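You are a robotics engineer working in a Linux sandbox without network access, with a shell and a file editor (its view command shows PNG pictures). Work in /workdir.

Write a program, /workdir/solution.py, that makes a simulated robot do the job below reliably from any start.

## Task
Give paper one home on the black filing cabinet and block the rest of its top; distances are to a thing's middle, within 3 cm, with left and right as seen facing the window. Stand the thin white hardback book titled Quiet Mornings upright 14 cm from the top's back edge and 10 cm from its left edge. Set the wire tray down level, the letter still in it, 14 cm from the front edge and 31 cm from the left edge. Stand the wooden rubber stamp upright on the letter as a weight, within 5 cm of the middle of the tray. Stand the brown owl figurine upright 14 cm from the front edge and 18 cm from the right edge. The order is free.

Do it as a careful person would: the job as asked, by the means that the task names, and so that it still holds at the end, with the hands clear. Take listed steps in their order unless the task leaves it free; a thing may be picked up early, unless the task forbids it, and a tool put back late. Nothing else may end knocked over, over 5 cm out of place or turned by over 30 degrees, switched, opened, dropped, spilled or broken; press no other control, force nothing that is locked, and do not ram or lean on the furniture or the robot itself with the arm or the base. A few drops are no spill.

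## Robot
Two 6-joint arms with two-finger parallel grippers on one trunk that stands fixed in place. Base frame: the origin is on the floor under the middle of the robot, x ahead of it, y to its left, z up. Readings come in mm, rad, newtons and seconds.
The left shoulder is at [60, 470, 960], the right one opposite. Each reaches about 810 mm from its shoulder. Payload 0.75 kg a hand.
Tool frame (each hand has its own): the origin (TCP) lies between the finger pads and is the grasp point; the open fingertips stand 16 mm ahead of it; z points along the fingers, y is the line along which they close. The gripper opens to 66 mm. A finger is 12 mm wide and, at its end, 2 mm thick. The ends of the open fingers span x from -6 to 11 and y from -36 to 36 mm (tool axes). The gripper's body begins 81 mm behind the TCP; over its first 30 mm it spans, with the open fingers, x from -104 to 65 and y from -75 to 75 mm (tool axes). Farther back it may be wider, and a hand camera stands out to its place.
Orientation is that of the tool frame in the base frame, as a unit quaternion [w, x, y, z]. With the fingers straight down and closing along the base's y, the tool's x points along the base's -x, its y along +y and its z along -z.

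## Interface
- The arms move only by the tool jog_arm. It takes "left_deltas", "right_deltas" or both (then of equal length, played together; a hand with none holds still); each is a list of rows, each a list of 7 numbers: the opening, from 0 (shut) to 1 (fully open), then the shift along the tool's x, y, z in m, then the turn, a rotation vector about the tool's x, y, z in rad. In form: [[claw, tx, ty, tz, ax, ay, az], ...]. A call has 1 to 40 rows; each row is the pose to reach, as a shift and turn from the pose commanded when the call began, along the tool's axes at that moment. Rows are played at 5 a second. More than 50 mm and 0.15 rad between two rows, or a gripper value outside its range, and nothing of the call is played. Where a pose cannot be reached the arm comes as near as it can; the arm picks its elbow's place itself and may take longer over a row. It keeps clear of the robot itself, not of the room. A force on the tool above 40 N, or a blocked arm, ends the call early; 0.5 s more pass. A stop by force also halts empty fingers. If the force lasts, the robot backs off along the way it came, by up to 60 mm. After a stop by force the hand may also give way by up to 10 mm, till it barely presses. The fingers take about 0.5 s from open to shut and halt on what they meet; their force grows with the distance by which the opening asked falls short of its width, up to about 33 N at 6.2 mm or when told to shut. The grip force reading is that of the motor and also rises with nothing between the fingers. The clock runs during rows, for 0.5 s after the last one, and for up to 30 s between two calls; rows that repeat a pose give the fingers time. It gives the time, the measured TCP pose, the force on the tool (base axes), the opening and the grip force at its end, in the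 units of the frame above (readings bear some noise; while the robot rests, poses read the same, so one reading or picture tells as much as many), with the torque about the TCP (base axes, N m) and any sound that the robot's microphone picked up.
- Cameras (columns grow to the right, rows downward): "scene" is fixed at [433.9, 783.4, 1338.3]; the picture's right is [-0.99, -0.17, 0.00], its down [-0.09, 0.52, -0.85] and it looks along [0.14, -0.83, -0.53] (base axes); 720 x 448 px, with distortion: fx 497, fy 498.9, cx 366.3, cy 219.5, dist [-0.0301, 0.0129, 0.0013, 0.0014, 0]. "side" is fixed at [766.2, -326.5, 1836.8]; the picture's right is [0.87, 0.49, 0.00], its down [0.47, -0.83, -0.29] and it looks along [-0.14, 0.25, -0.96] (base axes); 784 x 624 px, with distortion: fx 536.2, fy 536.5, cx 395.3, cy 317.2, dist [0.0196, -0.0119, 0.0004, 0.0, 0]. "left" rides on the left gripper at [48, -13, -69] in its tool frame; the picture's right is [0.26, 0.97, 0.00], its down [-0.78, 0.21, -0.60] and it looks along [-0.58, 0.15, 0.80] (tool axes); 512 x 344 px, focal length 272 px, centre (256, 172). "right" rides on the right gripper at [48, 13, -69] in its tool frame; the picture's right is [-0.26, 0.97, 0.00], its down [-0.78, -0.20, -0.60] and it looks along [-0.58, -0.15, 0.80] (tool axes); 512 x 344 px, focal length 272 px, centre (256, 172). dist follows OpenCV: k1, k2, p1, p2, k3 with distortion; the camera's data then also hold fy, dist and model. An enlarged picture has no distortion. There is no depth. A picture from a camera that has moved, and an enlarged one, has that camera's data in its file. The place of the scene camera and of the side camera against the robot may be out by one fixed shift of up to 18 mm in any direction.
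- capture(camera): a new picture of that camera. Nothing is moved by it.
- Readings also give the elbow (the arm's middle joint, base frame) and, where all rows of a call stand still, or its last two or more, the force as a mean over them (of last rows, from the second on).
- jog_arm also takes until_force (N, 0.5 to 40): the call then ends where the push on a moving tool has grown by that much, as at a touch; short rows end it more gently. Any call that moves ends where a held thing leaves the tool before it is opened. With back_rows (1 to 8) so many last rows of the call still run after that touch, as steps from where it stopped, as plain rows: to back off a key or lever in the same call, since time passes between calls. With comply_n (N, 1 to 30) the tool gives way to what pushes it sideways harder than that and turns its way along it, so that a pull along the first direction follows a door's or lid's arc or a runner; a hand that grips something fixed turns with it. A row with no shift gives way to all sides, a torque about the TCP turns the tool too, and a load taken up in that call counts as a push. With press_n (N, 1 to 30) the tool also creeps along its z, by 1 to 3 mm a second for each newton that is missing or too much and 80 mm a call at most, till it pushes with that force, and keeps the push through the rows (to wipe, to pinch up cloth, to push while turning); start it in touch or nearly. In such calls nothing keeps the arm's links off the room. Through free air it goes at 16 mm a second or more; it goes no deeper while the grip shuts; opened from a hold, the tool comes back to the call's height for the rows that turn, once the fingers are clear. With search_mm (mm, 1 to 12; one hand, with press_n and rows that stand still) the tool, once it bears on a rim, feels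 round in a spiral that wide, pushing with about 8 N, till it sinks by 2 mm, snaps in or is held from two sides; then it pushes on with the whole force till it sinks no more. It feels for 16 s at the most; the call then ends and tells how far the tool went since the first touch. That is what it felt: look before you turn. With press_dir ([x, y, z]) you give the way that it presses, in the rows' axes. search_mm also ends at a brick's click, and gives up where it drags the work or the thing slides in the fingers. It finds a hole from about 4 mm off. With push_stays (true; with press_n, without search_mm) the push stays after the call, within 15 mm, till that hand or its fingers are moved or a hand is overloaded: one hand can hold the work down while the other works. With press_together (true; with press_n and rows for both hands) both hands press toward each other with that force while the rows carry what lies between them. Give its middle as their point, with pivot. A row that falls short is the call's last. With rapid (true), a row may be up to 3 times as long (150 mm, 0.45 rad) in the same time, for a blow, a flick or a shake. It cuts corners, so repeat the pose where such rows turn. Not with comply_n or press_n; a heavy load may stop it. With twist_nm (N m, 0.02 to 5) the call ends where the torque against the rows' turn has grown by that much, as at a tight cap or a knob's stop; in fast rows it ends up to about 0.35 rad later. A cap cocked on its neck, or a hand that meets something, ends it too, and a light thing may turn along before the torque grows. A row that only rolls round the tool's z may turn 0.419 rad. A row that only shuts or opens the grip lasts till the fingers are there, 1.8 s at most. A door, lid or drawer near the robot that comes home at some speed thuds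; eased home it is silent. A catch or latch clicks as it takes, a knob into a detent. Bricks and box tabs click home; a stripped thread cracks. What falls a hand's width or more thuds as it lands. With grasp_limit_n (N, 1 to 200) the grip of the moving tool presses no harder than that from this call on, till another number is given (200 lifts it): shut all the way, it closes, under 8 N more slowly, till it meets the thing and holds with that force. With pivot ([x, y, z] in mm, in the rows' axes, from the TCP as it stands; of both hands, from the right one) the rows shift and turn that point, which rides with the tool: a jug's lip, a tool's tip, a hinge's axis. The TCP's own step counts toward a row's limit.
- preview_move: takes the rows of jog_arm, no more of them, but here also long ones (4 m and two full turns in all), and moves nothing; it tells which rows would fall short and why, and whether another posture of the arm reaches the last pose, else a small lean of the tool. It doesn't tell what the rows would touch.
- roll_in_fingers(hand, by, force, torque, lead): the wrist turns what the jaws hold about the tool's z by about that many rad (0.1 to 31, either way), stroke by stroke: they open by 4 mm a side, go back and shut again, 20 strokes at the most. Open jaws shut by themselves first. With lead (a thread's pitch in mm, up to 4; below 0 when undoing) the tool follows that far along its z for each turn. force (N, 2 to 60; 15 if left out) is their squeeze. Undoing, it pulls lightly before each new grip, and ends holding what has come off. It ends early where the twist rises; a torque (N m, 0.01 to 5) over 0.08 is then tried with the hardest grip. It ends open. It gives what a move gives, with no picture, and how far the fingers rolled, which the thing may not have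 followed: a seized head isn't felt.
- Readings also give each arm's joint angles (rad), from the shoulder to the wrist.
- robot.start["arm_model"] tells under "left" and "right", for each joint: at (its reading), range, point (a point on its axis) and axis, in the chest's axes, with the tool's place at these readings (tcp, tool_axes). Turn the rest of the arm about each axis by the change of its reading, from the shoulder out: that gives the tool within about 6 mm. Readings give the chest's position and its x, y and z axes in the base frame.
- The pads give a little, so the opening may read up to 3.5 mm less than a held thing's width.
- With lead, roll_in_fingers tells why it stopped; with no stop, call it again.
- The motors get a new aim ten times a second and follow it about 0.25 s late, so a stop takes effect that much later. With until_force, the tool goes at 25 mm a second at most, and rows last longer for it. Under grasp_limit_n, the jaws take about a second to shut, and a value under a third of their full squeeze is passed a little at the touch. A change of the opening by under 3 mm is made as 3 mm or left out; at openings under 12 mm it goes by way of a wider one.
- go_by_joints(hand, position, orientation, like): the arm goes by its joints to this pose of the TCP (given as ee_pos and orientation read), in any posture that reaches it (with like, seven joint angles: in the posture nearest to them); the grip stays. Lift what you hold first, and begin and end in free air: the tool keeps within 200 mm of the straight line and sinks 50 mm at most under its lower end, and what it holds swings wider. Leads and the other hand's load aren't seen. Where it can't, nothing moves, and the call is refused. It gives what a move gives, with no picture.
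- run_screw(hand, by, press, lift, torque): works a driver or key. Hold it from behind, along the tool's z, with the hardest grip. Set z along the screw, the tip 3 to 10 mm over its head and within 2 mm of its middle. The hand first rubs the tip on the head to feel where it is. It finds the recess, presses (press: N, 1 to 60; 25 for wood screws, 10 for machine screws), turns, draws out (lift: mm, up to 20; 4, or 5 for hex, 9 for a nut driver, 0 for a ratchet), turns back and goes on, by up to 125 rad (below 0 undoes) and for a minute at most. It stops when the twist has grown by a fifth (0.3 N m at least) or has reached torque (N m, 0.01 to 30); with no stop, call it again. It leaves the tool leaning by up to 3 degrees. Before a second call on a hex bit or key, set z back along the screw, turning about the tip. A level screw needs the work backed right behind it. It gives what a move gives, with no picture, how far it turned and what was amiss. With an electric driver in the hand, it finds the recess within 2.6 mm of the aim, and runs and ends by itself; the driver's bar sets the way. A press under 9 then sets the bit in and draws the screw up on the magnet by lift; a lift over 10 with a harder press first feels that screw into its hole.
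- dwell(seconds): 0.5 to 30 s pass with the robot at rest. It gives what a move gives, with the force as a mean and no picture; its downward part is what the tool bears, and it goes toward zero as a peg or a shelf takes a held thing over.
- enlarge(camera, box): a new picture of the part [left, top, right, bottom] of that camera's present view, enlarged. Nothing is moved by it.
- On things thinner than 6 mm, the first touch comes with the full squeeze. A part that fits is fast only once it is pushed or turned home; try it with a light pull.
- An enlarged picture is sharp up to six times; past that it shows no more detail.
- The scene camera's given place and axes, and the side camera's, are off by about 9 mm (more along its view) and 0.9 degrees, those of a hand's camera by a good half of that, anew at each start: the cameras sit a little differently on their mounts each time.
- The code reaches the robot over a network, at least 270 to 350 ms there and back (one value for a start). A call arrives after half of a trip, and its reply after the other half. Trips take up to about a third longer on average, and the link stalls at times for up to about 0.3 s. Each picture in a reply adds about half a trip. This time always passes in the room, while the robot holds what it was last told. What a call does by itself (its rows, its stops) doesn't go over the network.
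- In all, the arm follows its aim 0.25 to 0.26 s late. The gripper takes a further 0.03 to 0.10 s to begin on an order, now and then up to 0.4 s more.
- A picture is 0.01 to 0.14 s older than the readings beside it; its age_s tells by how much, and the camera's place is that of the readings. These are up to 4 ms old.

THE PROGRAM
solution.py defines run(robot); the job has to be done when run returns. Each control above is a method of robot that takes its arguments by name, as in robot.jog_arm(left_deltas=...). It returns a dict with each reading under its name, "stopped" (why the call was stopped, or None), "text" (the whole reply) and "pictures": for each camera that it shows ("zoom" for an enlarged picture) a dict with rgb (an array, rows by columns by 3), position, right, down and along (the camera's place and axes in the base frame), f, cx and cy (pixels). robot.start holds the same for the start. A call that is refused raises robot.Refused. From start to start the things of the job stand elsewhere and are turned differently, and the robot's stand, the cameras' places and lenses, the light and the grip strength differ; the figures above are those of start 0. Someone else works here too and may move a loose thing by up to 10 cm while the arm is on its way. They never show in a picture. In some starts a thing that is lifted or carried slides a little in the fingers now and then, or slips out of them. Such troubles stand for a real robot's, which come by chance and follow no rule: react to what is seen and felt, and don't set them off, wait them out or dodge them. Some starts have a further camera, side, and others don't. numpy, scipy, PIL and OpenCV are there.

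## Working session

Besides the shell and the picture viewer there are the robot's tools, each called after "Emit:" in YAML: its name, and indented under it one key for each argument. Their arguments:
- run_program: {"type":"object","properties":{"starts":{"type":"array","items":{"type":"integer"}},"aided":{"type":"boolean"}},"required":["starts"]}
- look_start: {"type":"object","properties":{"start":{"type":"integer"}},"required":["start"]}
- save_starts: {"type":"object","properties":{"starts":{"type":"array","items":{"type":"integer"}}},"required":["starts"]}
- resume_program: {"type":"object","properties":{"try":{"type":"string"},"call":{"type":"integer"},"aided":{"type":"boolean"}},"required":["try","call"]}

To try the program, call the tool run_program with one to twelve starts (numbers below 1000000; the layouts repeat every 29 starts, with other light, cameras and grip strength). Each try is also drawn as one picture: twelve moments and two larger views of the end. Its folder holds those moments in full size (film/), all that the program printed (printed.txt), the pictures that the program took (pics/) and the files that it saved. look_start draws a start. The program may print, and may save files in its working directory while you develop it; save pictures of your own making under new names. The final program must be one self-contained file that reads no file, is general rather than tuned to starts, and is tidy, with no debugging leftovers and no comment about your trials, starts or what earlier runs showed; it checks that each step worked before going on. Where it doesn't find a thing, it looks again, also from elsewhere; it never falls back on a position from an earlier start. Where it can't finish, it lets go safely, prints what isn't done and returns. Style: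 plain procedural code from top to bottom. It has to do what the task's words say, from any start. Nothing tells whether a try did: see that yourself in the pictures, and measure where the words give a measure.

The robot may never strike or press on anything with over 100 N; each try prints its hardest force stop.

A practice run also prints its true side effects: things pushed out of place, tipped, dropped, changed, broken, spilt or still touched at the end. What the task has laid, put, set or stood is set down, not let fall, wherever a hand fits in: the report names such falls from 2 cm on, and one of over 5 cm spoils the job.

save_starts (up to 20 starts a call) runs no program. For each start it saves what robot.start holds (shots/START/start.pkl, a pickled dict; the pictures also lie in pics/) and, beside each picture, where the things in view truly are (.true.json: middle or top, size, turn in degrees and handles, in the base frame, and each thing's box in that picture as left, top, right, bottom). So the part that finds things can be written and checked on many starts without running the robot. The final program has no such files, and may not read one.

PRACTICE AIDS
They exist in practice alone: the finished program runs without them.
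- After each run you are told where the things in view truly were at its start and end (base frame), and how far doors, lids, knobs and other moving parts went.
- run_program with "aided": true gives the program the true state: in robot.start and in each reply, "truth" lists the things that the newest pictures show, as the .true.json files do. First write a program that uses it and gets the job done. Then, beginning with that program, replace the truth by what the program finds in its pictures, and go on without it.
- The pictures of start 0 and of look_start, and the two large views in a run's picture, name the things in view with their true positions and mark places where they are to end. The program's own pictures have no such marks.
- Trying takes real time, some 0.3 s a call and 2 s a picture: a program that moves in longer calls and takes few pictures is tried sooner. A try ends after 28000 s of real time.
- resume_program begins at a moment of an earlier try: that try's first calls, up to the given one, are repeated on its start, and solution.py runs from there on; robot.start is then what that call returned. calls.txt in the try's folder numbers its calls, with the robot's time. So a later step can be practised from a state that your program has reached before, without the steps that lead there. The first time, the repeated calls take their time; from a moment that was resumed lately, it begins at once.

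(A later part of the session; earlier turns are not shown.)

```bash
cd /workdir/dev; cat p1.py p2.py
```

```text
from types import SimpleNamespace

import cv2
import numpy as np
from scipy.spatial import ConvexHull
from scipy.spatial.transform import Rotation

# Lengths are in mm, angles in rad, and a pose is a 4 x 4 matrix in the base frame.
HANDS = ("left", "right")
JOINTS = [0, 1, 3, 4, 5, 6]  # the readings' third joint is a fixed dummy
UP = np.array([0.0, 0.0, 1.0])
FULL_OPENING = 66.0
JOINT_LAG = np.array([0.003, 0.006, 0.002, 0.003, 0.003, 0.002])  # friction keeps a joint this far behind its aim,
LAG_PER_LOAD = np.array([0, 0.0018, 0.0013, 0, 0, 0])  # and this much more for each N m that it bears
TURN_ROUND = np.array([0.002, 0.003, 0.008, 0.002, 0.002, 0.002])  # the move over which the lag is built up
JOINT_GIVE = np.array([0, 0.005, 0.004, 0.01, 0.01, 0])  # each N m of a held weight bends a joint this far
# What an arm's readings may be out by, and the usual size of each of these errors.
OFFSETS, SAGS, CAMERA_TURN, CAMERA_SHIFT, BASE_TILT, BASE_SHIFT = np.split(np.arange(20), [6, 9, 12, 15, 17])
ERROR_SPREAD = np.array([0.015] * 3 + [0.05] * 3 + [0.002, 0.003, 0.006] + [0.012] * 3 + [6.0] * 3 + [0.007] * 2 + [5.0] * 3)


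class Trouble(Exception):
    """A step did not work."""


# ---------------------------------------------------------------- poses and kinematics

def pose(position=(0, 0, 0), turn=(0, 0, 0)):
    T = np.eye(4)
    T[:3, :3] = cv2.Rodrigues(np.array(turn, float))[0]
    T[:3, 3] = position
    return T


def turn_of(T):
    return Rotation.from_matrix(T[:3, :3]).as_rotvec()


def yaw_of(T):
    return np.arctan2(T[1, 0], T[0, 0])


def apply(T, points):
    return np.asarray(points, float) @ T[:3, :3].T + T[:3, 3]


def inv(T):
    return np.linalg.inv(T)


def length(v):
    return np.linalg.norm(v, axis=-1)


def wrap(angle):
    return (angle + np.pi) % (2 * np.pi) - np.pi


def blend(A, B, part):
    """The pose that lies this part of the way from A to B."""
    T = pose(turn=part * turn_of(B @ inv(A))) @ A
    T[:3, 3] = A[:3, 3] + part * (B[:3, 3] - A[:3, 3])
    return T


def given_camera(picture):
    """A camera's pose as the robot gives it: x right, y down, z along."""
    axes = np.transpose([picture["right"], picture["down"], picture["along"]])
    return pose(picture["position"], Rotation.from_matrix(axes).as_rotvec())


def read_arm(start, hand):
    """The arm's joint axes and tool pose in the base frame, at the start's joint readings."""
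    model = start["arm_model"][hand]
    chest = pose(start["chest position"], Rotation.from_matrix(np.transpose(start["chest axes"])).as_rotvec())
    axes = np.array(model["axis"])[JOINTS] @ chest[:3, :3].T
    tool = chest @ pose(model["tcp"], Rotation.from_matrix(np.transpose(model["tool_axes"])).as_rotvec())
    return SimpleNamespace(
        at=np.array(model["at"])[JOINTS], limits=np.array(model["range"])[JOINTS],
        points=apply(chest, np.array(model["point"])[JOINTS]), axes=axes / length(axes)[:, None],
        tool=tool, mount=inv(tool) @ given_camera(start["pictures"][hand]), errors=np.zeros(len(ERROR_SPREAD)),
        shake=np.zeros(6), opening=FULL_OPENING, side=np.zeros(6), weight=0.0)


def forward(arm, q):
    """The tool's pose, and a point on each joint's axis and its direction, at joint angles q."""
    T, points, axes = np.eye(4), [], []
    for point, axis, angle in zip(arm.points, arm.axes, q - arm.at):
        points.append(apply(T, point))
        axes.append(T[:3, :3] @ axis)
        step = pose(turn=axis * angle)
        step[:3, 3] = point - step[:3, :3] @ point
        T = T @ step
    return T @ arm.tool, np.array(points), np.array(axes)


def gravity_load(arm, q):
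    """Rough torques (N m) of the arm's own weight on the shoulder, elbow and wrist."""
    tool, points, axes = forward(arm, q)
    middles = np.array([points[1] + points[2], points[2] + points[4], points[4] + tool[:3, 3]]) / 2
    return np.array([axes[j] @ np.cross(np.sum(middles[k:] - points[j], axis=0), -0.008 * UP)
                     for k, j in enumerate((1, 2, 4))])


def true_forward(arm, q):
    """As forward, but for where the arm really is when its joints read q."""
    angles = q + arm.errors[OFFSETS]
    angles[[1, 2, 4]] += arm.errors[SAGS] * gravity_load(arm, q)
    tool, points, axes = forward(arm, angles)
    base = pose(arm.points[0] + arm.errors[BASE_SHIFT], (*arm.errors[BASE_TILT], 0)) @ pose(-arm.points[0])
    return base @ tool, apply(base, points), axes @ base[:3, :3].T


def true_tool(arm):
    return true_forward(arm, arm.q)[0]


# ---------------------------------------------------------------- motion

def note(w, reply):
    """Keep the readings of a reply."""
    for hand, arm in w.arms.items():
        arm.q = np.array(reply[hand + "_joint angles"])[JOINTS]
        arm.gap = reply[hand + "_opening"]
        arm.force = np.array(reply[hand + "_wrist_force"])
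    return reply["stopped"]


def jog(w, deltas):
    """Play these rows; tell of a stop."""
    try:
        return note(w, w.robot.jog_arm(**deltas))
    except w.robot.Refused as refusal:
        raise Trouble(f"a move was refused: {refusal}") from refusal


def lead(arm, q, side, weight):
    """How far beyond q the soft joints must be aimed, against friction on this side and a held weight (N)."""
    tool, points, axes = forward(arm, q)
    held = np.sum(axes * np.cross(tool[:3, 3] - points, weight * UP), axis=1) / 1000
    load = np.abs(held)
    load[[1, 2, 4]] += np.abs(gravity_load(arm, q))
    return side * (JOINT_LAG + load * LAG_PER_LOAD) + held * JOINT_GIVE


def play(w, aims):
    """Aim the arms at equally long lists of joint angles, of which the first is the present aim; tell of a stop."""
    aims = {hand: [forward(w.arms[hand], q)[0] for q in each] for hand, each in aims.items()}
    rows = {hand: poses[:1] for hand, poses in aims.items()}
    for k in range(1, min(map(len, aims.values()))):
        steps = [inv(poses[k - 1]) @ poses[k] for poses in aims.values()]
        parts = int(max(max(length(T[:3, 3]) / 48, length(turn_of(T)) / 0.14) for T in steps)) + 1
        for hand, poses in aims.items():
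            rows[hand] += [blend(poses[k - 1], poses[k], (i + 1) / parts) for i in range(parts)]
    for first in range(0, min(map(len, rows.values())) - 1, 40):
        deltas = {}
        for hand, poses in rows.items():
            steps = [inv(poses[first]) @ T for T in poses[first + 1:first + 41]]
            claw = w.arms[hand].opening / FULL_OPENING
            deltas[hand + "_deltas"] = [[claw, *(T[:3, 3] / 1000).tolist(), *turn_of(T).tolist()] for T in steps]
        stopped = jog(w, deltas)
        if stopped:
            for hand in aims:  # a stop sets the aim to where the arm is
                w.arms[hand].side, w.arms[hand].weight = np.zeros(6), 0.0
            return stopped
    return None


def run_through(w, paths):
    """Run the arms through equally long lists of joint angles; tell of a stop."""
    aims = {}
    for hand, path in paths.items():
        arm = w.arms[hand]
        aims[hand] = [arm.q + lead(arm, arm.q, arm.side, arm.weight)]
        for q, step in zip(path, np.diff([arm.q, *path], axis=0)):
            arm.side = np.clip(arm.side + np.clip(step / TURN_ROUND, -0.6, 0.6), -1, 1)
            if abs(path[-1][2] - arm.q[2]) < 0.003:  # the friction of both then reads as the least force
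                arm.side[2] = arm.side[1]
            aims[hand].append(q + lead(arm, q, arm.side, arm.weight))
    return play(w, aims)


def eased(count):
    part = np.arange(1, count + 1) / count
    return part * part * (3 - 2 * part)


def bear(w, hands, weight):
    """Let the resting arms share this weight (N), and take the strain of friction out of their joints."""
    aims = {}
    for hand in hands:
        arm = w.arms[hand]
        before = lead(arm, arm.q, arm.side, arm.weight)
        arm.side, arm.weight = np.zeros(6), weight / len(hands)
        aims[hand] = arm.q + np.linspace(before, lead(arm, arm.q, arm.side, arm.weight), 5)
    play(w, aims)


# ---------------------------------------------------------------- shapes

def grid(*axes):
    return np.stack(np.meshgrid(*axes, indexing="ij"), axis=-1).reshape(-1, len(axes))


def steps_to(limit, step):
    return np.arange(-int(limit / step), int(limit / step) + 1) * step


def block(half_x, half_y, bottom, top):
    return np.array([(i * half_x, j * half_y, z) for i in (-1, 1) for j in (-1, 1) for z in (bottom, top)], float)


def turned(profile):
    """The corners of a round body, from its (radius, height) profile."""
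    angles = np.arange(24) * np.pi / 12
    return np.array([(r * np.cos(a), r * np.sin(a), z) for r, z in profile for a in angles])


def spread_along(a, b, spacing):
    """Points spread over a line, each with the stretch of the line that it stands for."""
    count = max(1, round(length(b - a) / spacing))
    return [(a + (k + 0.5) / count * (b - a), (b - a) / count) for k in range(count)]


def solid(pieces, channel, spacing, lowest=-np.inf):
    """A shape of convex pieces that stands out by being higher in this channel of a picture."""
    samples, planes = [], []
    for corners in pieces:
        hull = ConvexHull(corners)
        planes.append(np.unique(hull.equations.round(5), axis=0))
        for face, neighbours in enumerate(hull.neighbors):
            for other in neighbours[neighbours > face]:
                normals = hull.equations[[face, other], :3]
                a, b = corners[np.intersect1d(hull.simplices[face], hull.simplices[other])]
                if normals[0] @ normals[1] < 0.9999:
                    samples += [(point, step, *normals) for point, step in spread_along(a, b, spacing) if point[2] > lowest]
    points, steps, first, second = np.transpose(samples, (1, 0, 2))
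    return SimpleNamespace(points=points, steps=steps, faces=(first, second), planes=planes, channel=channel)


def wirework(lines, spacing):
    """A shape of thin bright wires."""
    samples = [sample for a, b in np.array(lines, float) for sample in spread_along(a, b, spacing)]
    points, steps = np.transpose(samples, (1, 0, 2))
    return SimpleNamespace(points=points, steps=steps, faces=None, planes=[], channel="light")


def finger_corners(gap):
    """The corners of the two fingers in the tool frame."""
    return [np.array([(x, side * (gap / 2 + y), z) for x, y, z in FINGER]) for side in (-1, 1)]


FINGER = [(8.4, -0.15, 16), (-1.2, -0.15, 16), (8.4, 2.5, 16), (-1.2, 2.5, 16),
          (17.6, 7.7, -60), (-29.3, 7.7, -60), (23.1, 37.5, -60), (-29.3, 37.5, -60)]
TOP_HEIGHT, TOP_DEPTH, TOP_WIDTH = 780.0, 510.0, 790.0
BOOK_DEPTH, BOOK_THICKNESS, BOOK_HEIGHT = 160.0, 22.0, 246.0
TRAY_X, TRAY_Y, RIM_HEIGHT, TRAY_FLOOR = 122.0, 172.5, 75.0, 4.5  # to the middle of the wires; the front is open
KNOB_HEIGHT, KNOB_RADIUS = 63.0, 15.0
OWL_NECK, OWL_HEAD = 78.0, 87.0
SHAPES = {
    "cabinet": solid([block(TOP_DEPTH / 2, TOP_WIDTH / 2, -300, -2)], "dark", 12, -100),
    "book": solid([block(BOOK_DEPTH / 2, BOOK_THICKNESS / 2, 0, BOOK_HEIGHT)], "light", 6),
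    "letter": solid([block(108, 139.7, -0.2, 0)], "light", 8),
    "tray": wirework(
        [[(-TRAY_X + 10, y, z), (TRAY_X - 10, y, z)] for y in (-TRAY_Y, TRAY_Y) for z in (TRAY_FLOOR, RIM_HEIGHT)]
        + [[(x, -TRAY_Y + 10, z), (x, TRAY_Y - 10, z)]
           for x, z in ((TRAY_X, RIM_HEIGHT), (TRAY_X, TRAY_FLOOR), (-TRAY_X, TRAY_FLOOR))]
        + [[(x, y, 12), (x, y, RIM_HEIGHT - 8)] for x in (-TRAY_X, -40, 40) for y in (-TRAY_Y, TRAY_Y)], 8),
    "stamp": solid([block(31, 15, 1, 20), turned([(9.3, 16), (6.2, 54)]),
                    turned([(KNOB_RADIUS * np.sin(a), KNOB_HEIGHT + KNOB_RADIUS * np.cos(a))
                            for a in np.linspace(0.2, 2.7, 9)])], "wood", 4),
    "owl": solid([turned([(26, 0), (26, 7), (20, 9)]), turned([(18.5, 5), (30, 37), (27.5, 62), (20.5, 77)]),
                  turned([(21.8, 69), (24, 87.5), (13, 99), (3, 102)])], "brown", 4),
}
TRAY_SPACE = solid([block(TRAY_X + 15, TRAY_Y + 15, -10, RIM_HEIGHT + 8)], "light", 50)
HAND_BODY = np.vstack([grid(np.linspace(-104, 65, 8), np.linspace(-75, 75, 7), [-81, -111]),
                       grid([35, 72], [-35, 0, 35], [-58]), grid([-130, 60], [-40, 0, 40], [-140]),
                       grid([-40, 40], [-40, 40], [-170, -200, -230])])
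HAND_SPACE = solid([HAND_BODY, np.vstack(finger_corners(FULL_OPENING))], "dark", 50)


# ---------------------------------------------------------------- pictures

def develop(w, hand, picture):
    """Prepare a hand camera's picture for measuring."""
    arm = w.arms[hand]
    red, green, blue = cv2.split(cv2.GaussianBlur(np.float32(picture["rgb"]), (0, 0), 0.7))
    light = (red + green + blue) / 3 + 12
    unlit = np.minimum(cv2.morphologyEx(red, cv2.MORPH_OPEN, np.ones((7, 7))), 1.8 * np.percentile(red, 35) + 8)
    return SimpleNamespace(
        hand=hand, q=arm.q, load=gravity_load(arm, arm.q), fingers=finger_corners(arm.gap), rgb=picture["rgb"],
        mount=inv(forward(arm, arm.q)[0]) @ given_camera(picture), shake=arm.shake.copy(), doubt=1.0, edges={},
        other_hand=[(HAND_SPACE, true_tool(other)) for other in w.arms.values() if other is not arm],
        f=picture["f"], centre=np.array([picture["cx"], picture["cy"]]) - 0.5, size=np.array(light.shape[::-1]),
        channels={"light": light, "dark": -unlit, "brown": red - blue - 0.3 * light,
                  "wood": red - blue - 0.9 * np.maximum(light - 140, 0)})


def locate(w, pic):
    """Set a picture's tool and camera pose from the arm's calibration, and mask the fingers in it."""
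    arm = w.arms[pic.hand]
    tool, pic.points, pic.axes = true_forward(arm, pic.q)
    pic.tool = tool @ pose(pic.shake[3:], pic.shake[:3])
    pic.camera = pic.tool @ pic.mount @ pose(arm.errors[CAMERA_SHIFT], arm.errors[CAMERA_TURN])
    pic.clear = np.zeros(pic.size[::-1], np.uint8)
    pic.clear[3:-3, 3:-3] = 1
    for corners in pic.fingers:
        hull = cv2.convexHull(np.int32(pixels(pic, apply(pic.tool, corners))))
        cv2.fillConvexPoly(pic.clear, hull, 0)
        cv2.polylines(pic.clear, [hull], True, 0, 11)
    return pic


def pixels(pic, points):
    seen = (points - pic.camera[:3, 3]) @ pic.camera[:3, :3]
    return pic.centre + pic.f * seen[..., :2] / np.maximum(seen[..., 2:], 1.0)


def look_up(image, spots, *layer):
    """An image's values at these pixels; those outside it take the value of its border."""
    return image[(*layer, np.clip(spots[..., 1] + 0.5, 0, image.shape[-2] - 1).astype(int),
                  np.clip(spots[..., 0] + 0.5, 0, image.shape[-1] - 1).astype(int))]


def behind(shape, eye, points):
    """Which points the shape hides from the eye; all in the shape's own frame."""
    hidden = np.zeros(len(points), bool)
    for planes in shape.planes:
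        height = planes[:, :3] @ eye + planes[:, 3] + 0.6
        rate = (points - eye) @ planes[:, :3].T
        cut = -height / np.where(np.abs(rate) < 1e-9, 1e-9, rate)
        enter, leave = np.where(rate < 0, cut, 0).max(1), np.where(rate >= 0, cut, 1).min(1)
        hidden |= enter < leave
    return hidden


def outline(shape, T, pic, blockers=()):
    """The visible outline of a shape at pose T: points, inward normals in the picture, and lengths in pixels."""
    eye = apply(inv(T), pic.camera[:3, 3])
    points, steps = shape.points, shape.steps
    inward = np.cross(steps, points - eye)
    if shape.faces:
        facing = [np.sum(normals * (eye - points), axis=1) > 0 for normals in shape.faces]
        chosen = np.flatnonzero(facing[0] != facing[1])
        chosen = chosen[~behind(shape, eye, 2 * points[chosen] - eye)]
        inward *= -np.sign(np.sum(inward * sum(shape.faces), axis=1, keepdims=True))
        points, steps, inward = points[chosen], steps[chosen], inward[chosen]
    points, steps, inward = apply(T, points), steps @ T[:3, :3].T, inward @ T[:3, :3].T
    keep = (points - pic.camera[:3, 3]) @ pic.camera[:3, 2] > 20
    for other, place in [*blockers, *pic.other_hand]:
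        keep &= ~behind(other, apply(inv(place), pic.camera[:3, 3]), apply(inv(place), points))
    points, steps, normals = points[keep], steps[keep], inward[keep] @ pic.camera[:3, :2]
    spans = length(pixels(pic, points + steps / 2) - pixels(pic, points - steps / 2))
    return points, normals / (length(normals)[:, None] + 1e-9), spans


def edge_maps(pic, channel, slack):
    """For 16 directions, how near each pixel is to an edge at which the channel rises that way."""
    if (channel, slack) not in pic.edges:
        image, light = (cv2.GaussianBlur(pic.channels[each], (0, 0), 1.0) for each in (channel, "light"))
        dx, dy = cv2.Sobel(image, cv2.CV_32F, 1, 0) / 8, cv2.Sobel(image, cv2.CV_32F, 0, 1) / 8
        strength, angle = np.minimum(np.hypot(dx, dy) / light / 0.06, 1) ** 2 * pic.clear, np.arctan2(dy, dx)
        maps = []
        for k in range(16):
            near = np.float32(strength * np.clip((np.cos(angle - k * np.pi / 8) - 0.85) / 0.11, 0, 1))
            near = cv2.GaussianBlur(cv2.dilate(near, np.ones((slack, slack))), (0, 0), slack / 3)
            maps.append((near - 0.7 * cv2.blur(near, (61, 61))) * pic.clear)
        pic.edges = {(channel, slack): np.int8(100 * np.array(maps))}
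    return pic.edges[channel, slack]


def match(pic, shape, T, moves, slack, blockers=()):
    """For each move (in the base frame) of the shape from T: its outline's length on edges, and its length in view."""
    points, normals, spans = outline(shape, T, pic, blockers)
    stride = len(spans) // 40 + 1
    points, normals, spans = points[::stride], normals[::stride], np.float32(np.minimum(spans[::stride], 8) * stride)
    points = np.float32(np.vstack([points.T, np.ones(len(points))]))
    lens = np.array([[pic.f, 0, pic.centre[0], 0], [0, pic.f, pic.centre[1], 0], [0, 0, 1, 0]]) @ inv(pic.camera)
    directions = np.round(np.arctan2(normals[:, 1], normals[:, 0]) * 8 / np.pi).astype(int) % 16
    lengths = []
    for some in np.array_split(moves, len(moves) // 4000 + 1):
        seen = np.float32(lens @ some) @ points
        spots = np.moveaxis(seen[:, :2] / np.maximum(seen[:, 2:], 1), 1, 2)
        lengths.append([look_up(edge_maps(pic, shape.channel, slack), spots, directions) @ spans / 100, look_up(pic.clear, spots) @ spans])
    return np.hstack(lengths)


def measure(pic, shape, T, reach, blockers=()):
    """Find the edges within reach (pixels) of a shape's outline."""
    points, normals, spans = outline(shape, T, pic, blockers)
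    spots = pixels(pic, points)
    keep = look_up(pic.clear, spots) > 0
    points, normals, spans, spots = points[keep], normals[keep], np.minimum(spans[keep], 8), spots[keep]
    found, shifts, contrast = np.zeros(len(points), bool), np.zeros(len(points)), np.zeros(len(points))
    if len(points):
        distance = np.median(length(points - pic.camera[:3, 3]))
        half = 2 if shape.faces else max(4, round(9 * pic.f / distance))  # half the edge's or wire's width, in half pixels
        offsets = np.arange(-2 * reach - half - 1, 2 * reach + half + 2) / 2
        line = spots[:, None] + offsets[:, None] * normals[:, None]
        across = normals[:, None, ::-1] * [1, -1]
        profile, light = (np.mean([cv2.remap(pic.channels[each], np.float32(line + k * across), None, cv2.INTER_LINEAR,
                                             borderMode=cv2.BORDER_REPLICATE) for k in (-1.5, 0, 1.5)], axis=0)
                          for each in (shape.channel, "light"))
        before, middle, after = profile[:, :-2 * half], profile[:, half:-half], profile[:, 2 * half:]
        rise = after - before if shape.faces else middle - (before + after) / 2 - np.abs(after - before) / 4
        low, peak, high, offsets = rise[:, :-2], rise[:, 1:-1], rise[:, 2:], offsets[half + 1:-half - 1]
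        contrasts = peak / light[:, half + 1:-half - 1] * (peak >= np.maximum(low, high))
        best = np.arange(len(points)), np.argmax(contrasts * np.exp(-0.5 * (offsets / reach) ** 2), axis=1)
        contrast = contrasts[best]
        found = contrast > 0.06
        shifts = offsets[best[1]] + 0.25 * (low - high)[best] / np.minimum((low - 2 * peak + high)[best], -1e-9)
    return SimpleNamespace(
        points=apply(inv(T), points[found]), spots=(spots + shifts[:, None] * normals)[found], normals=normals[found],
        weights=(spans / 8 * np.minimum(contrast / 0.25, 1))[found],
        in_view=spans.sum(), on_edge=spans[found & (np.abs(shifts) < 1.5 + reach / 4)].sum())


def misfit(pic, marks, T):
    """How far (pixels) the marks lie off the outline, and how that changes with a small turn and shift of the shape."""
    points = apply(T, marks.points)
    seen = apply(inv(pic.camera), points)
    slope = np.column_stack([marks.normals, -np.sum(marks.normals * seen[:, :2], axis=1) / seen[:, 2]])
    slope = (slope * pic.f / seen[:, 2:]) @ pic.camera[:3, :3].T
    return np.sum((pixels(pic, points) - marks.spots) * marks.normals, axis=1), np.hstack([np.cross(points, slope), slope])


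def screws(axes, points):
    """As columns, the motions (turn, shift of the origin) of turning about these axes through these points."""
    return np.hstack([axes, np.cross(points, axes)]).T


def slides(axes):
    return np.hstack([np.zeros_like(axes), axes]).T
```

```bash
cd /workdir/dev; cat p3.py p4.py
```

```text
# ---------------------------------------------------------------- fitting the shapes to the pictures

AHEAD = pose((620, 0, TOP_HEIGHT))  # the middle of the space in which the cabinet is looked for
YAW_RANGE = {"cabinet": 0.06, "book": 1.5, "letter": 0.75, "tray": 0.75, "stamp": 1.5, "owl": 0.0}  # how far to search either way
SHAKE_SPREAD = np.array([0.003] * 3 + [1.2] * 3)  # what the calibration leaves unexplained in one picture


def freedoms(w, name):
    """As columns, the ways in which a thing can lie differently: between the fingers, or else on a level top."""
    axes, foot = w.things[name][:3, :3].T, w.things[name][None, :3, 3]
    if name == w.held == "book":
        return np.hstack([slides(axes[[0, 2]]), screws(axes[[1]], foot)])
    if name == w.held:
        return np.hstack([slides(np.eye(3)), screws(np.eye(3), foot)])
    shifts = slides(np.eye(3)[:3 if name == "letter" else 2])
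    return shifts if name == "owl" else np.hstack([shifts, screws(UP[None], foot)])


def error_motions(pic):
    """As columns, how the camera moves with each of the arm's errors."""
    joints, axes = screws(pic.axes, pic.points), pic.camera[:3, :3].T
    return np.hstack([joints, joints[:, [1, 2, 4]] * pic.load, screws(axes, pic.camera[None, :3, 3]), slides(axes),
                      screws(np.eye(3)[:2], pic.points[:1]), slides(np.eye(3))])


def moved(T, motion):
    """The pose T after a small motion (turn, shift of the origin)."""
    return pose(T[:3, 3] + motion[3:] + np.cross(motion[:3], T[:3, 3]), turn_of(pose(turn=motion[:3]) @ T))


def blockers_of(w, name):
    """The shapes that may hide a thing's outline, with their poses."""
    shapes = SHAPES | {"tray": TRAY_SPACE} if name == "cabinet" else SHAPES
    return [(shapes[other], T) for other, T in w.things.items() if other not in (name, "cabinet", "letter")]


def fit(w, pics, free, reaches, silhouettes=()):
    """Adjust the free things' poses till their outlines lie on the edges; with silhouettes, the arms' errors too."""
    columns, count = {}, 0
    sizes = [(name, freedoms(w, name).shape[1]) for name in free] + [(k, 6) for k in range(len(pics))]
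    for key, size in sizes + [(pic.hand, len(ERROR_SPREAD)) for pic in silhouettes]:
        columns[key], count = np.arange(count, count + size), count + size
    for reach in reaches:
        normal, gradient = np.zeros((count, count)), np.zeros(count)

        def add(keys, slopes, misses, weights):
            index = np.concatenate([columns[key] for key in keys])
            normal[np.ix_(index, index)] += slopes.T @ (slopes * weights[:, None])
            gradient[index] += slopes.T @ (misses * weights)

        def add_outline(pic, shape, T, blockers, motions):
            marks = measure(pic, shape, T, reach, blockers)
            misses, slopes = misfit(pic, marks, T)
            weights = marks.weights / (1 + (misses / (0.3 * reach)) ** 2) / (0.5 + 0.15 * reach) ** 2
            add(motions, slopes @ np.hstack(list(motions.values())), misses, weights)

        for k, pic in enumerate(pics):
            axes = pic.tool[:3, :3].T
            camera = {k: -np.hstack([screws(axes, pic.tool[None, :3, 3]), slides(axes)])}
            if silhouettes:
                camera[pic.hand] = -error_motions(pic)
            for name, T in w.things.items():
                own = {name: freedoms(w, name)} if name in free else {}
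                add_outline(pic, SHAPES[name], T, blockers_of(w, name), camera | own)
            add([k], np.eye(6), pic.shake, (pic.doubt * SHAKE_SPREAD) ** -2)
        for pic in silhouettes:
            on_mount = np.isin(np.arange(len(ERROR_SPREAD)), [CAMERA_TURN, CAMERA_SHIFT])
            add_outline(pic, pic.shape, pic.tool, (), {pic.hand: -error_motions(pic) * on_mount})
            add([pic.hand], np.eye(len(ERROR_SPREAD)), w.arms[pic.hand].errors, ERROR_SPREAD ** -2)
        for name in free:
            slopes = freedoms(w, name)
            add([name], np.eye(slopes.shape[1]), np.zeros(slopes.shape[1]), np.where(slopes[:3].any(axis=0), 0.2, 20.0) ** -2)
        step = -np.linalg.solve(normal, gradient)
        for name in free:
            w.things[name] = moved(w.things[name], freedoms(w, name) @ step[columns[name]])
        for pic in silhouettes:
            w.arms[pic.hand].errors += step[columns[pic.hand]]
        for k, pic in enumerate(pics):
            pic.shake += step[columns[k]]
        for pic in [*pics, *silhouettes]:
            locate(w, pic)


def poses(positions, turns):
    """Many poses at once."""
    T = np.tile(np.eye(4), (max(len(positions), len(turns)), 1, 1))
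    T[:, :3, :3], T[:, :3, 3] = Rotation.from_rotvec(turns).as_matrix(), positions
    return T


def finger_silhouette(w, pics):
    """One picture of a hand's fingers, which are all that stays dark in all its pictures; sets the camera's shift by it."""
    pic = SimpleNamespace(**vars(pics[0]))
    pic.shape, pic.fingers, pic.shake, pic.edges = solid(pic.fingers, "dark", 1.5, -25), [], np.zeros(6), {}
    light = np.max([each.channels["light"] for each in pics], axis=0)
    pic.channels = {"light": light, "dark": -light}
    locate(w, pic)
    shifts = grid(*[steps_to(18, 1.5)] * 3)
    scores = match(pic, pic.shape, pic.tool, poses(-shifts @ pic.camera[:3, :3].T, np.zeros((1, 3))), 7)[0]
    w.arms[pic.hand].errors[CAMERA_SHIFT] = shifts[scores.argmax()]
    return locate(w, pic)


def find_cabinet(w, pics):
    """Search at once for the cabinet's top ahead of the robot and for the errors of both wrists."""
    places = poses(grid(steps_to(120, 20), steps_to(180, 20), [0]), np.zeros((1, 3)))
    errors = grid(*[steps_to(0.1, 0.025)] * 3)
    scores = {hand: np.zeros((len(places), len(errors))) for hand in HANDS}
    for pic in pics:
        undo = np.eye(4)
        for axis, point, angles in zip(pic.axes[3:], pic.points[3:], errors.T):
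            undo = pose(point) @ poses(np.zeros((1, 3)), -angles[:, None] * axis) @ pose(-point) @ undo
        scores[pic.hand] += match(pic, SHAPES["cabinet"], AHEAD, (undo @ places[:, None]).reshape(-1, 4, 4), 13)[0].reshape(len(places), -1)
    best = sum(score.max(axis=1) for score in scores.values()).argmax()
    w.things["cabinet"] = places[best] @ AHEAD
    for hand, score in scores.items():
        w.arms[hand].errors[OFFSETS[3:]] = errors[score[best].argmax()]
    for pic in pics:
        locate(w, pic)


def search(w, name, pics, middle, extent, slack):
    """Put a thing where, within this extent of the middle, its outline lies best on the pictures' edges."""
    shape, step = SHAPES[name], 0.8 * slack + 1
    fine_yaws = steps_to(min(YAW_RANGE[name], 0.19), step / length(shape.points[:, :2]).max())
    small = poses(*np.hsplit(grid(steps_to(52, step), steps_to(52, step), [0], [0], [0], fine_yaws), 2))
    best = (-np.inf, None)
    for x, y, yaw in grid(steps_to(extent[0] + 50, 100), steps_to(extent[1] + 50, 100), steps_to(YAW_RANGE[name], 0.35)):
        T = middle @ pose((x, y, 0), (0, 0, yaw))
        moves = pose(T[:3, 3]) @ small @ pose(-T[:3, 3])
        on_edge, in_view = sum(match(pic, shape, T, moves, slack, blockers_of(w, name)) for pic in pics)
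        scores = on_edge / np.sqrt(in_view + 100)
        if name != "cabinet" and "cabinet" in w.things:
            middles = np.abs(inv(w.things["cabinet"]) @ moves @ T)[:, :2, 3]
            scores[np.any(middles > (TOP_DEPTH / 2 + 5, TOP_WIDTH / 2 + 5), axis=1)] = -1
        twin = {"owl": "stamp", "stamp": "owl"}.get(name)
        if twin in w.things:
            scores[length((moves @ T - w.things[twin])[:, :2, 3]) < 45] = -1
        if scores.max() > best[0]:
            best = (scores.max(), moves[scores.argmax()] @ T)
    w.things[name] = best[1]


def support(w, name, pics):
    """The share of a thing's visible outline that lies on edges, and that outline's length in pixels."""
    reaches = [max(3, int(4 * pic.f / length((pic.camera - w.things[name])[:3, 3]))) for pic in pics]
    marks = [measure(pic, SHAPES[name], w.things[name], reach, blockers_of(w, name)) for pic, reach in zip(pics, reaches)]
    in_view = sum(each.in_view for each in marks)
    return sum(each.on_edge for each in marks) / (in_view + 1), in_view


# ---------------------------------------------------------------- reach and room

WRIST = (0, 0, -200)  # in the tool frame
OBSTACLES = SHAPES | {"tray": solid([block(TRAY_X + 3, 3, 0, RIM_HEIGHT + 3) + (0, y, 0) for y in (-TRAY_Y, TRAY_Y)]
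                                    + [block(3, TRAY_Y, 0, RIM_HEIGHT + 3) + (TRAY_X, 0, 0)], "light", 50)}


def aim(point, heading, pitch, roll=0.0):
    """A tool pose whose fingers point this way and this far below level; with no roll, the camera is underneath."""
    return pose(point, (0, 0, heading)) @ pose(turn=(0, np.pi / 2 + pitch, 0)) @ pose(turn=(0, 0, roll))


def bearing(arm, point):
    """The direction of a point as seen from the arm's shoulder."""
    return np.arctan2(point[1] - arm.points[0][1], point[0] - arm.points[0][0])


def leeway(arm, q):
    """How far the joints are from the ends of their ranges."""
    return min(np.min(q - arm.limits[:, 0]), np.min(arm.limits[:, 1] - q))


def solve(arm, T, near=None):
    """The joint readings that put the true tool at T, with the elbow up and the wrist bent; None if out of reach."""
    wrist = apply(T, WRIST)
    if length(wrist - arm.points[1]) > 600:
        return None
    q = np.array([bearing(arm, wrist) * arm.axes[0][2], 0.3, 1.0, 0.0, 1.0, 0.0]) if near is None else np.array(near)
    for _ in range(40):
        tool, points, axes = true_forward(arm, q)
        shift, turn = wrist - apply(tool, WRIST), turn_of(T @ inv(tool))
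        if length(shift) < 0.05 and length(turn) < 3e-4:
            return q if leeway(arm, q) > 0.003 and q[4] > 0.08 else None
        slopes = np.hstack([np.cross(axes, apply(tool, WRIST) - points) / 300, axes]).T
        step = np.linalg.solve(slopes.T @ slopes + 1e-4 * np.eye(6), slopes.T @ np.hstack([shift / 300, turn]))
        q = q + step / max(1, 2 * np.abs(step[:3]).max(), np.abs(step[3:]).max())
        if q[4] < 0:
            q[3:] = q[3] + np.pi, -q[4], q[5] + np.pi
        q = wrap(q)
    return None


def distance_to(name, T, points):
    """About how far the nearest of the points is from the thing at pose T."""
    points = apply(inv(T), points)
    return min((points @ planes[:, :3].T + planes[:, 3]).max(axis=1).min() for planes in OBSTACLES[name].planes)


def room(w, hand, q, things, gripped=None):
    """How far the hand and forearm stay from the top, the window and the things; the fingers may touch the gripped one."""
    arm = w.arms[hand]
    tool, joints, _ = true_forward(arm, q)
    body = np.vstack([apply(tool, HAND_BODY), np.linspace(joints[2], joints[4], 8) - 35 * UP])
    corners = np.vstack(finger_corners(FULL_OPENING)).reshape(4, 4, 3)
    fingers = apply(tool, np.linspace(corners[::2], corners[1::2], 6).reshape(-1, 3))
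    both = np.vstack([body, fingers])
    on_top = apply(inv(things["cabinet"]), both)
    gaps = [on_top[:, 2].min() - 10, body[:, 2].min() - TOP_HEIGHT - 12, TOP_DEPTH / 2 + 20 - on_top[:, 0].max()]
    return min(gaps + [distance_to(name, T, body if name == gripped else both)
                       for name, T in things.items() if name not in ("cabinet", "letter")])


def stretch(arm, tool):
    """How far the wrist is from the shoulder."""
    return length(apply(tool, WRIST) - arm.points[1])


def move(w, lay_paths):
    """Run the paths that lay_paths gives from where the arms are. On a stretched arm friction alone can read as a
    force that stops it; only then is the move taken up again."""
    for _ in range(8):
        paths = lay_paths()
        weight = sum(w.arms[hand].weight for hand in paths)
        stopped = run_through(w, paths)
        if not stopped:
            return
        if "force" not in stopped or max(stretch(w.arms[hand], true_tool(w.arms[hand])) for hand in paths) < 480:
            break
        bear(w, paths, weight)
    raise Trouble(f"an arm was {stopped}")


def travel(w, goals):
    """Swing the empty hands to these joint angles, over the things if these are in the way."""
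    def lay_paths():
        count = int(max(np.max(np.abs(q - w.arms[hand].q) / [0.05, 0.04, 0.06, 0.1, 0.1, 0.1]) for hand, q in goals.items())) + 6
        arch = np.outer(np.sin(np.pi * np.arange(1, count + 1) / count), [0, -1, 0, 0, 0, 0])
        paths = {}
        for hand, goal in goals.items():
            paths[hand] = w.arms[hand].q + np.outer(eased(count), goal - w.arms[hand].q)
            if "cabinet" in w.things:
                paths[hand] = max((paths[hand] + rise * arch for rise in (0, 0.1, 0.2, 0.35, 0.5)),
                                  key=lambda path: sum(min(room(w, hand, q, w.things), 35) for q in path))
        return paths

    for hand in goals:
        if w.arms[hand].gap < FULL_OPENING - 6:
            set_fingers(w, [hand], [FULL_OPENING])
        w.arms[hand].shake = np.zeros(6)
    move(w, lay_paths)


def spare_shoulder(arm, T):
    """The pose T, shifted a little outward if a stretched arm then lifts by its elbow alone: under a load, the
    friction of a rising shoulder reads as a push."""
    heading = bearing(arm, T[:3, 3])
    for shift in range(15) if stretch(arm, T) > 480 else ():
        shifted = pose((shift * np.cos(heading), shift * np.sin(heading), 0)) @ T
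        q = solve(arm, shifted, arm.q)
        if q is not None and q[1] > arm.q[1] - 0.001:
            return shifted
    return T


def glide(w, goals):
    """Move the tools slowly and in straight lines to these poses."""
    def lay_paths():
        starts = {hand: true_tool(w.arms[hand]) for hand in goals}
        ends = {hand: spare_shoulder(w.arms[hand], T) if w.held in ("book", "owl") else T for hand, T in goals.items()}
        steps = [inv(starts[hand]) @ T for hand, T in ends.items()]
        count = int(max(length(T[:3, 3]) + 200 * length(turn_of(T)) for T in steps) / 8) + 6
        paths = {hand: [w.arms[hand].q] for hand in goals}
        for hand, path in paths.items():
            for part in eased(count):
                path.append(solve(w.arms[hand], blend(starts[hand], ends[hand], part), path[-1]))
                if path[-1] is None:
                    raise Trouble(f"the {hand} hand cannot reach along its way")
        return {hand: path[1:] for hand, path in paths.items()}

    move(w, lay_paths)


def settle(w, goals, within):
    """Glide to these poses, and make up for what the soft joints leave of the move."""
    for _ in range(5):
        if max(length((true_tool(w.arms[hand]) - T)[:3, 3]) for hand, T in goals.items()) > within:
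            glide(w, goals)


def heights(w, hands):
    return np.array([true_tool(w.arms[hand])[2, 3] for hand in hands])


def touch_down(w, hands, drop):
    """Lower each hand by about this much in short steps, till what it holds stands and it no longer follows."""
    standing, behind_aim = heights(w, hands) - drop, np.zeros(len(hands))
    for _ in range(25):
        before = heights(w, hands)
        going = (before - standing > -4) & (behind_aim <= 9 + 2 * np.maximum(before - standing - 3, 0))
        if not going.any():
            return
        glide(w, {hand: pose(-6 * UP) @ true_tool(w.arms[hand]) for hand, goes in zip(hands, going) if goes})
        behind_aim = np.maximum(behind_aim + heights(w, hands) - (before - 6 * going), 0)


def set_fingers(w, hands, openings):
    """Take the fingers through these openings, with the arms at rest."""
    openings = np.clip([*openings, openings[-1], openings[-1]], 0, FULL_OPENING).tolist()
    for hand in hands:
        w.arms[hand].opening = openings[-1]
    for _ in range(3):
        if not jog(w, {hand + "_deltas": [[each / FULL_OPENING, 0, 0, 0, 0, 0, 0] for each in openings] for hand in hands}):
            return
    raise Trouble("the fingers were stopped")
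```

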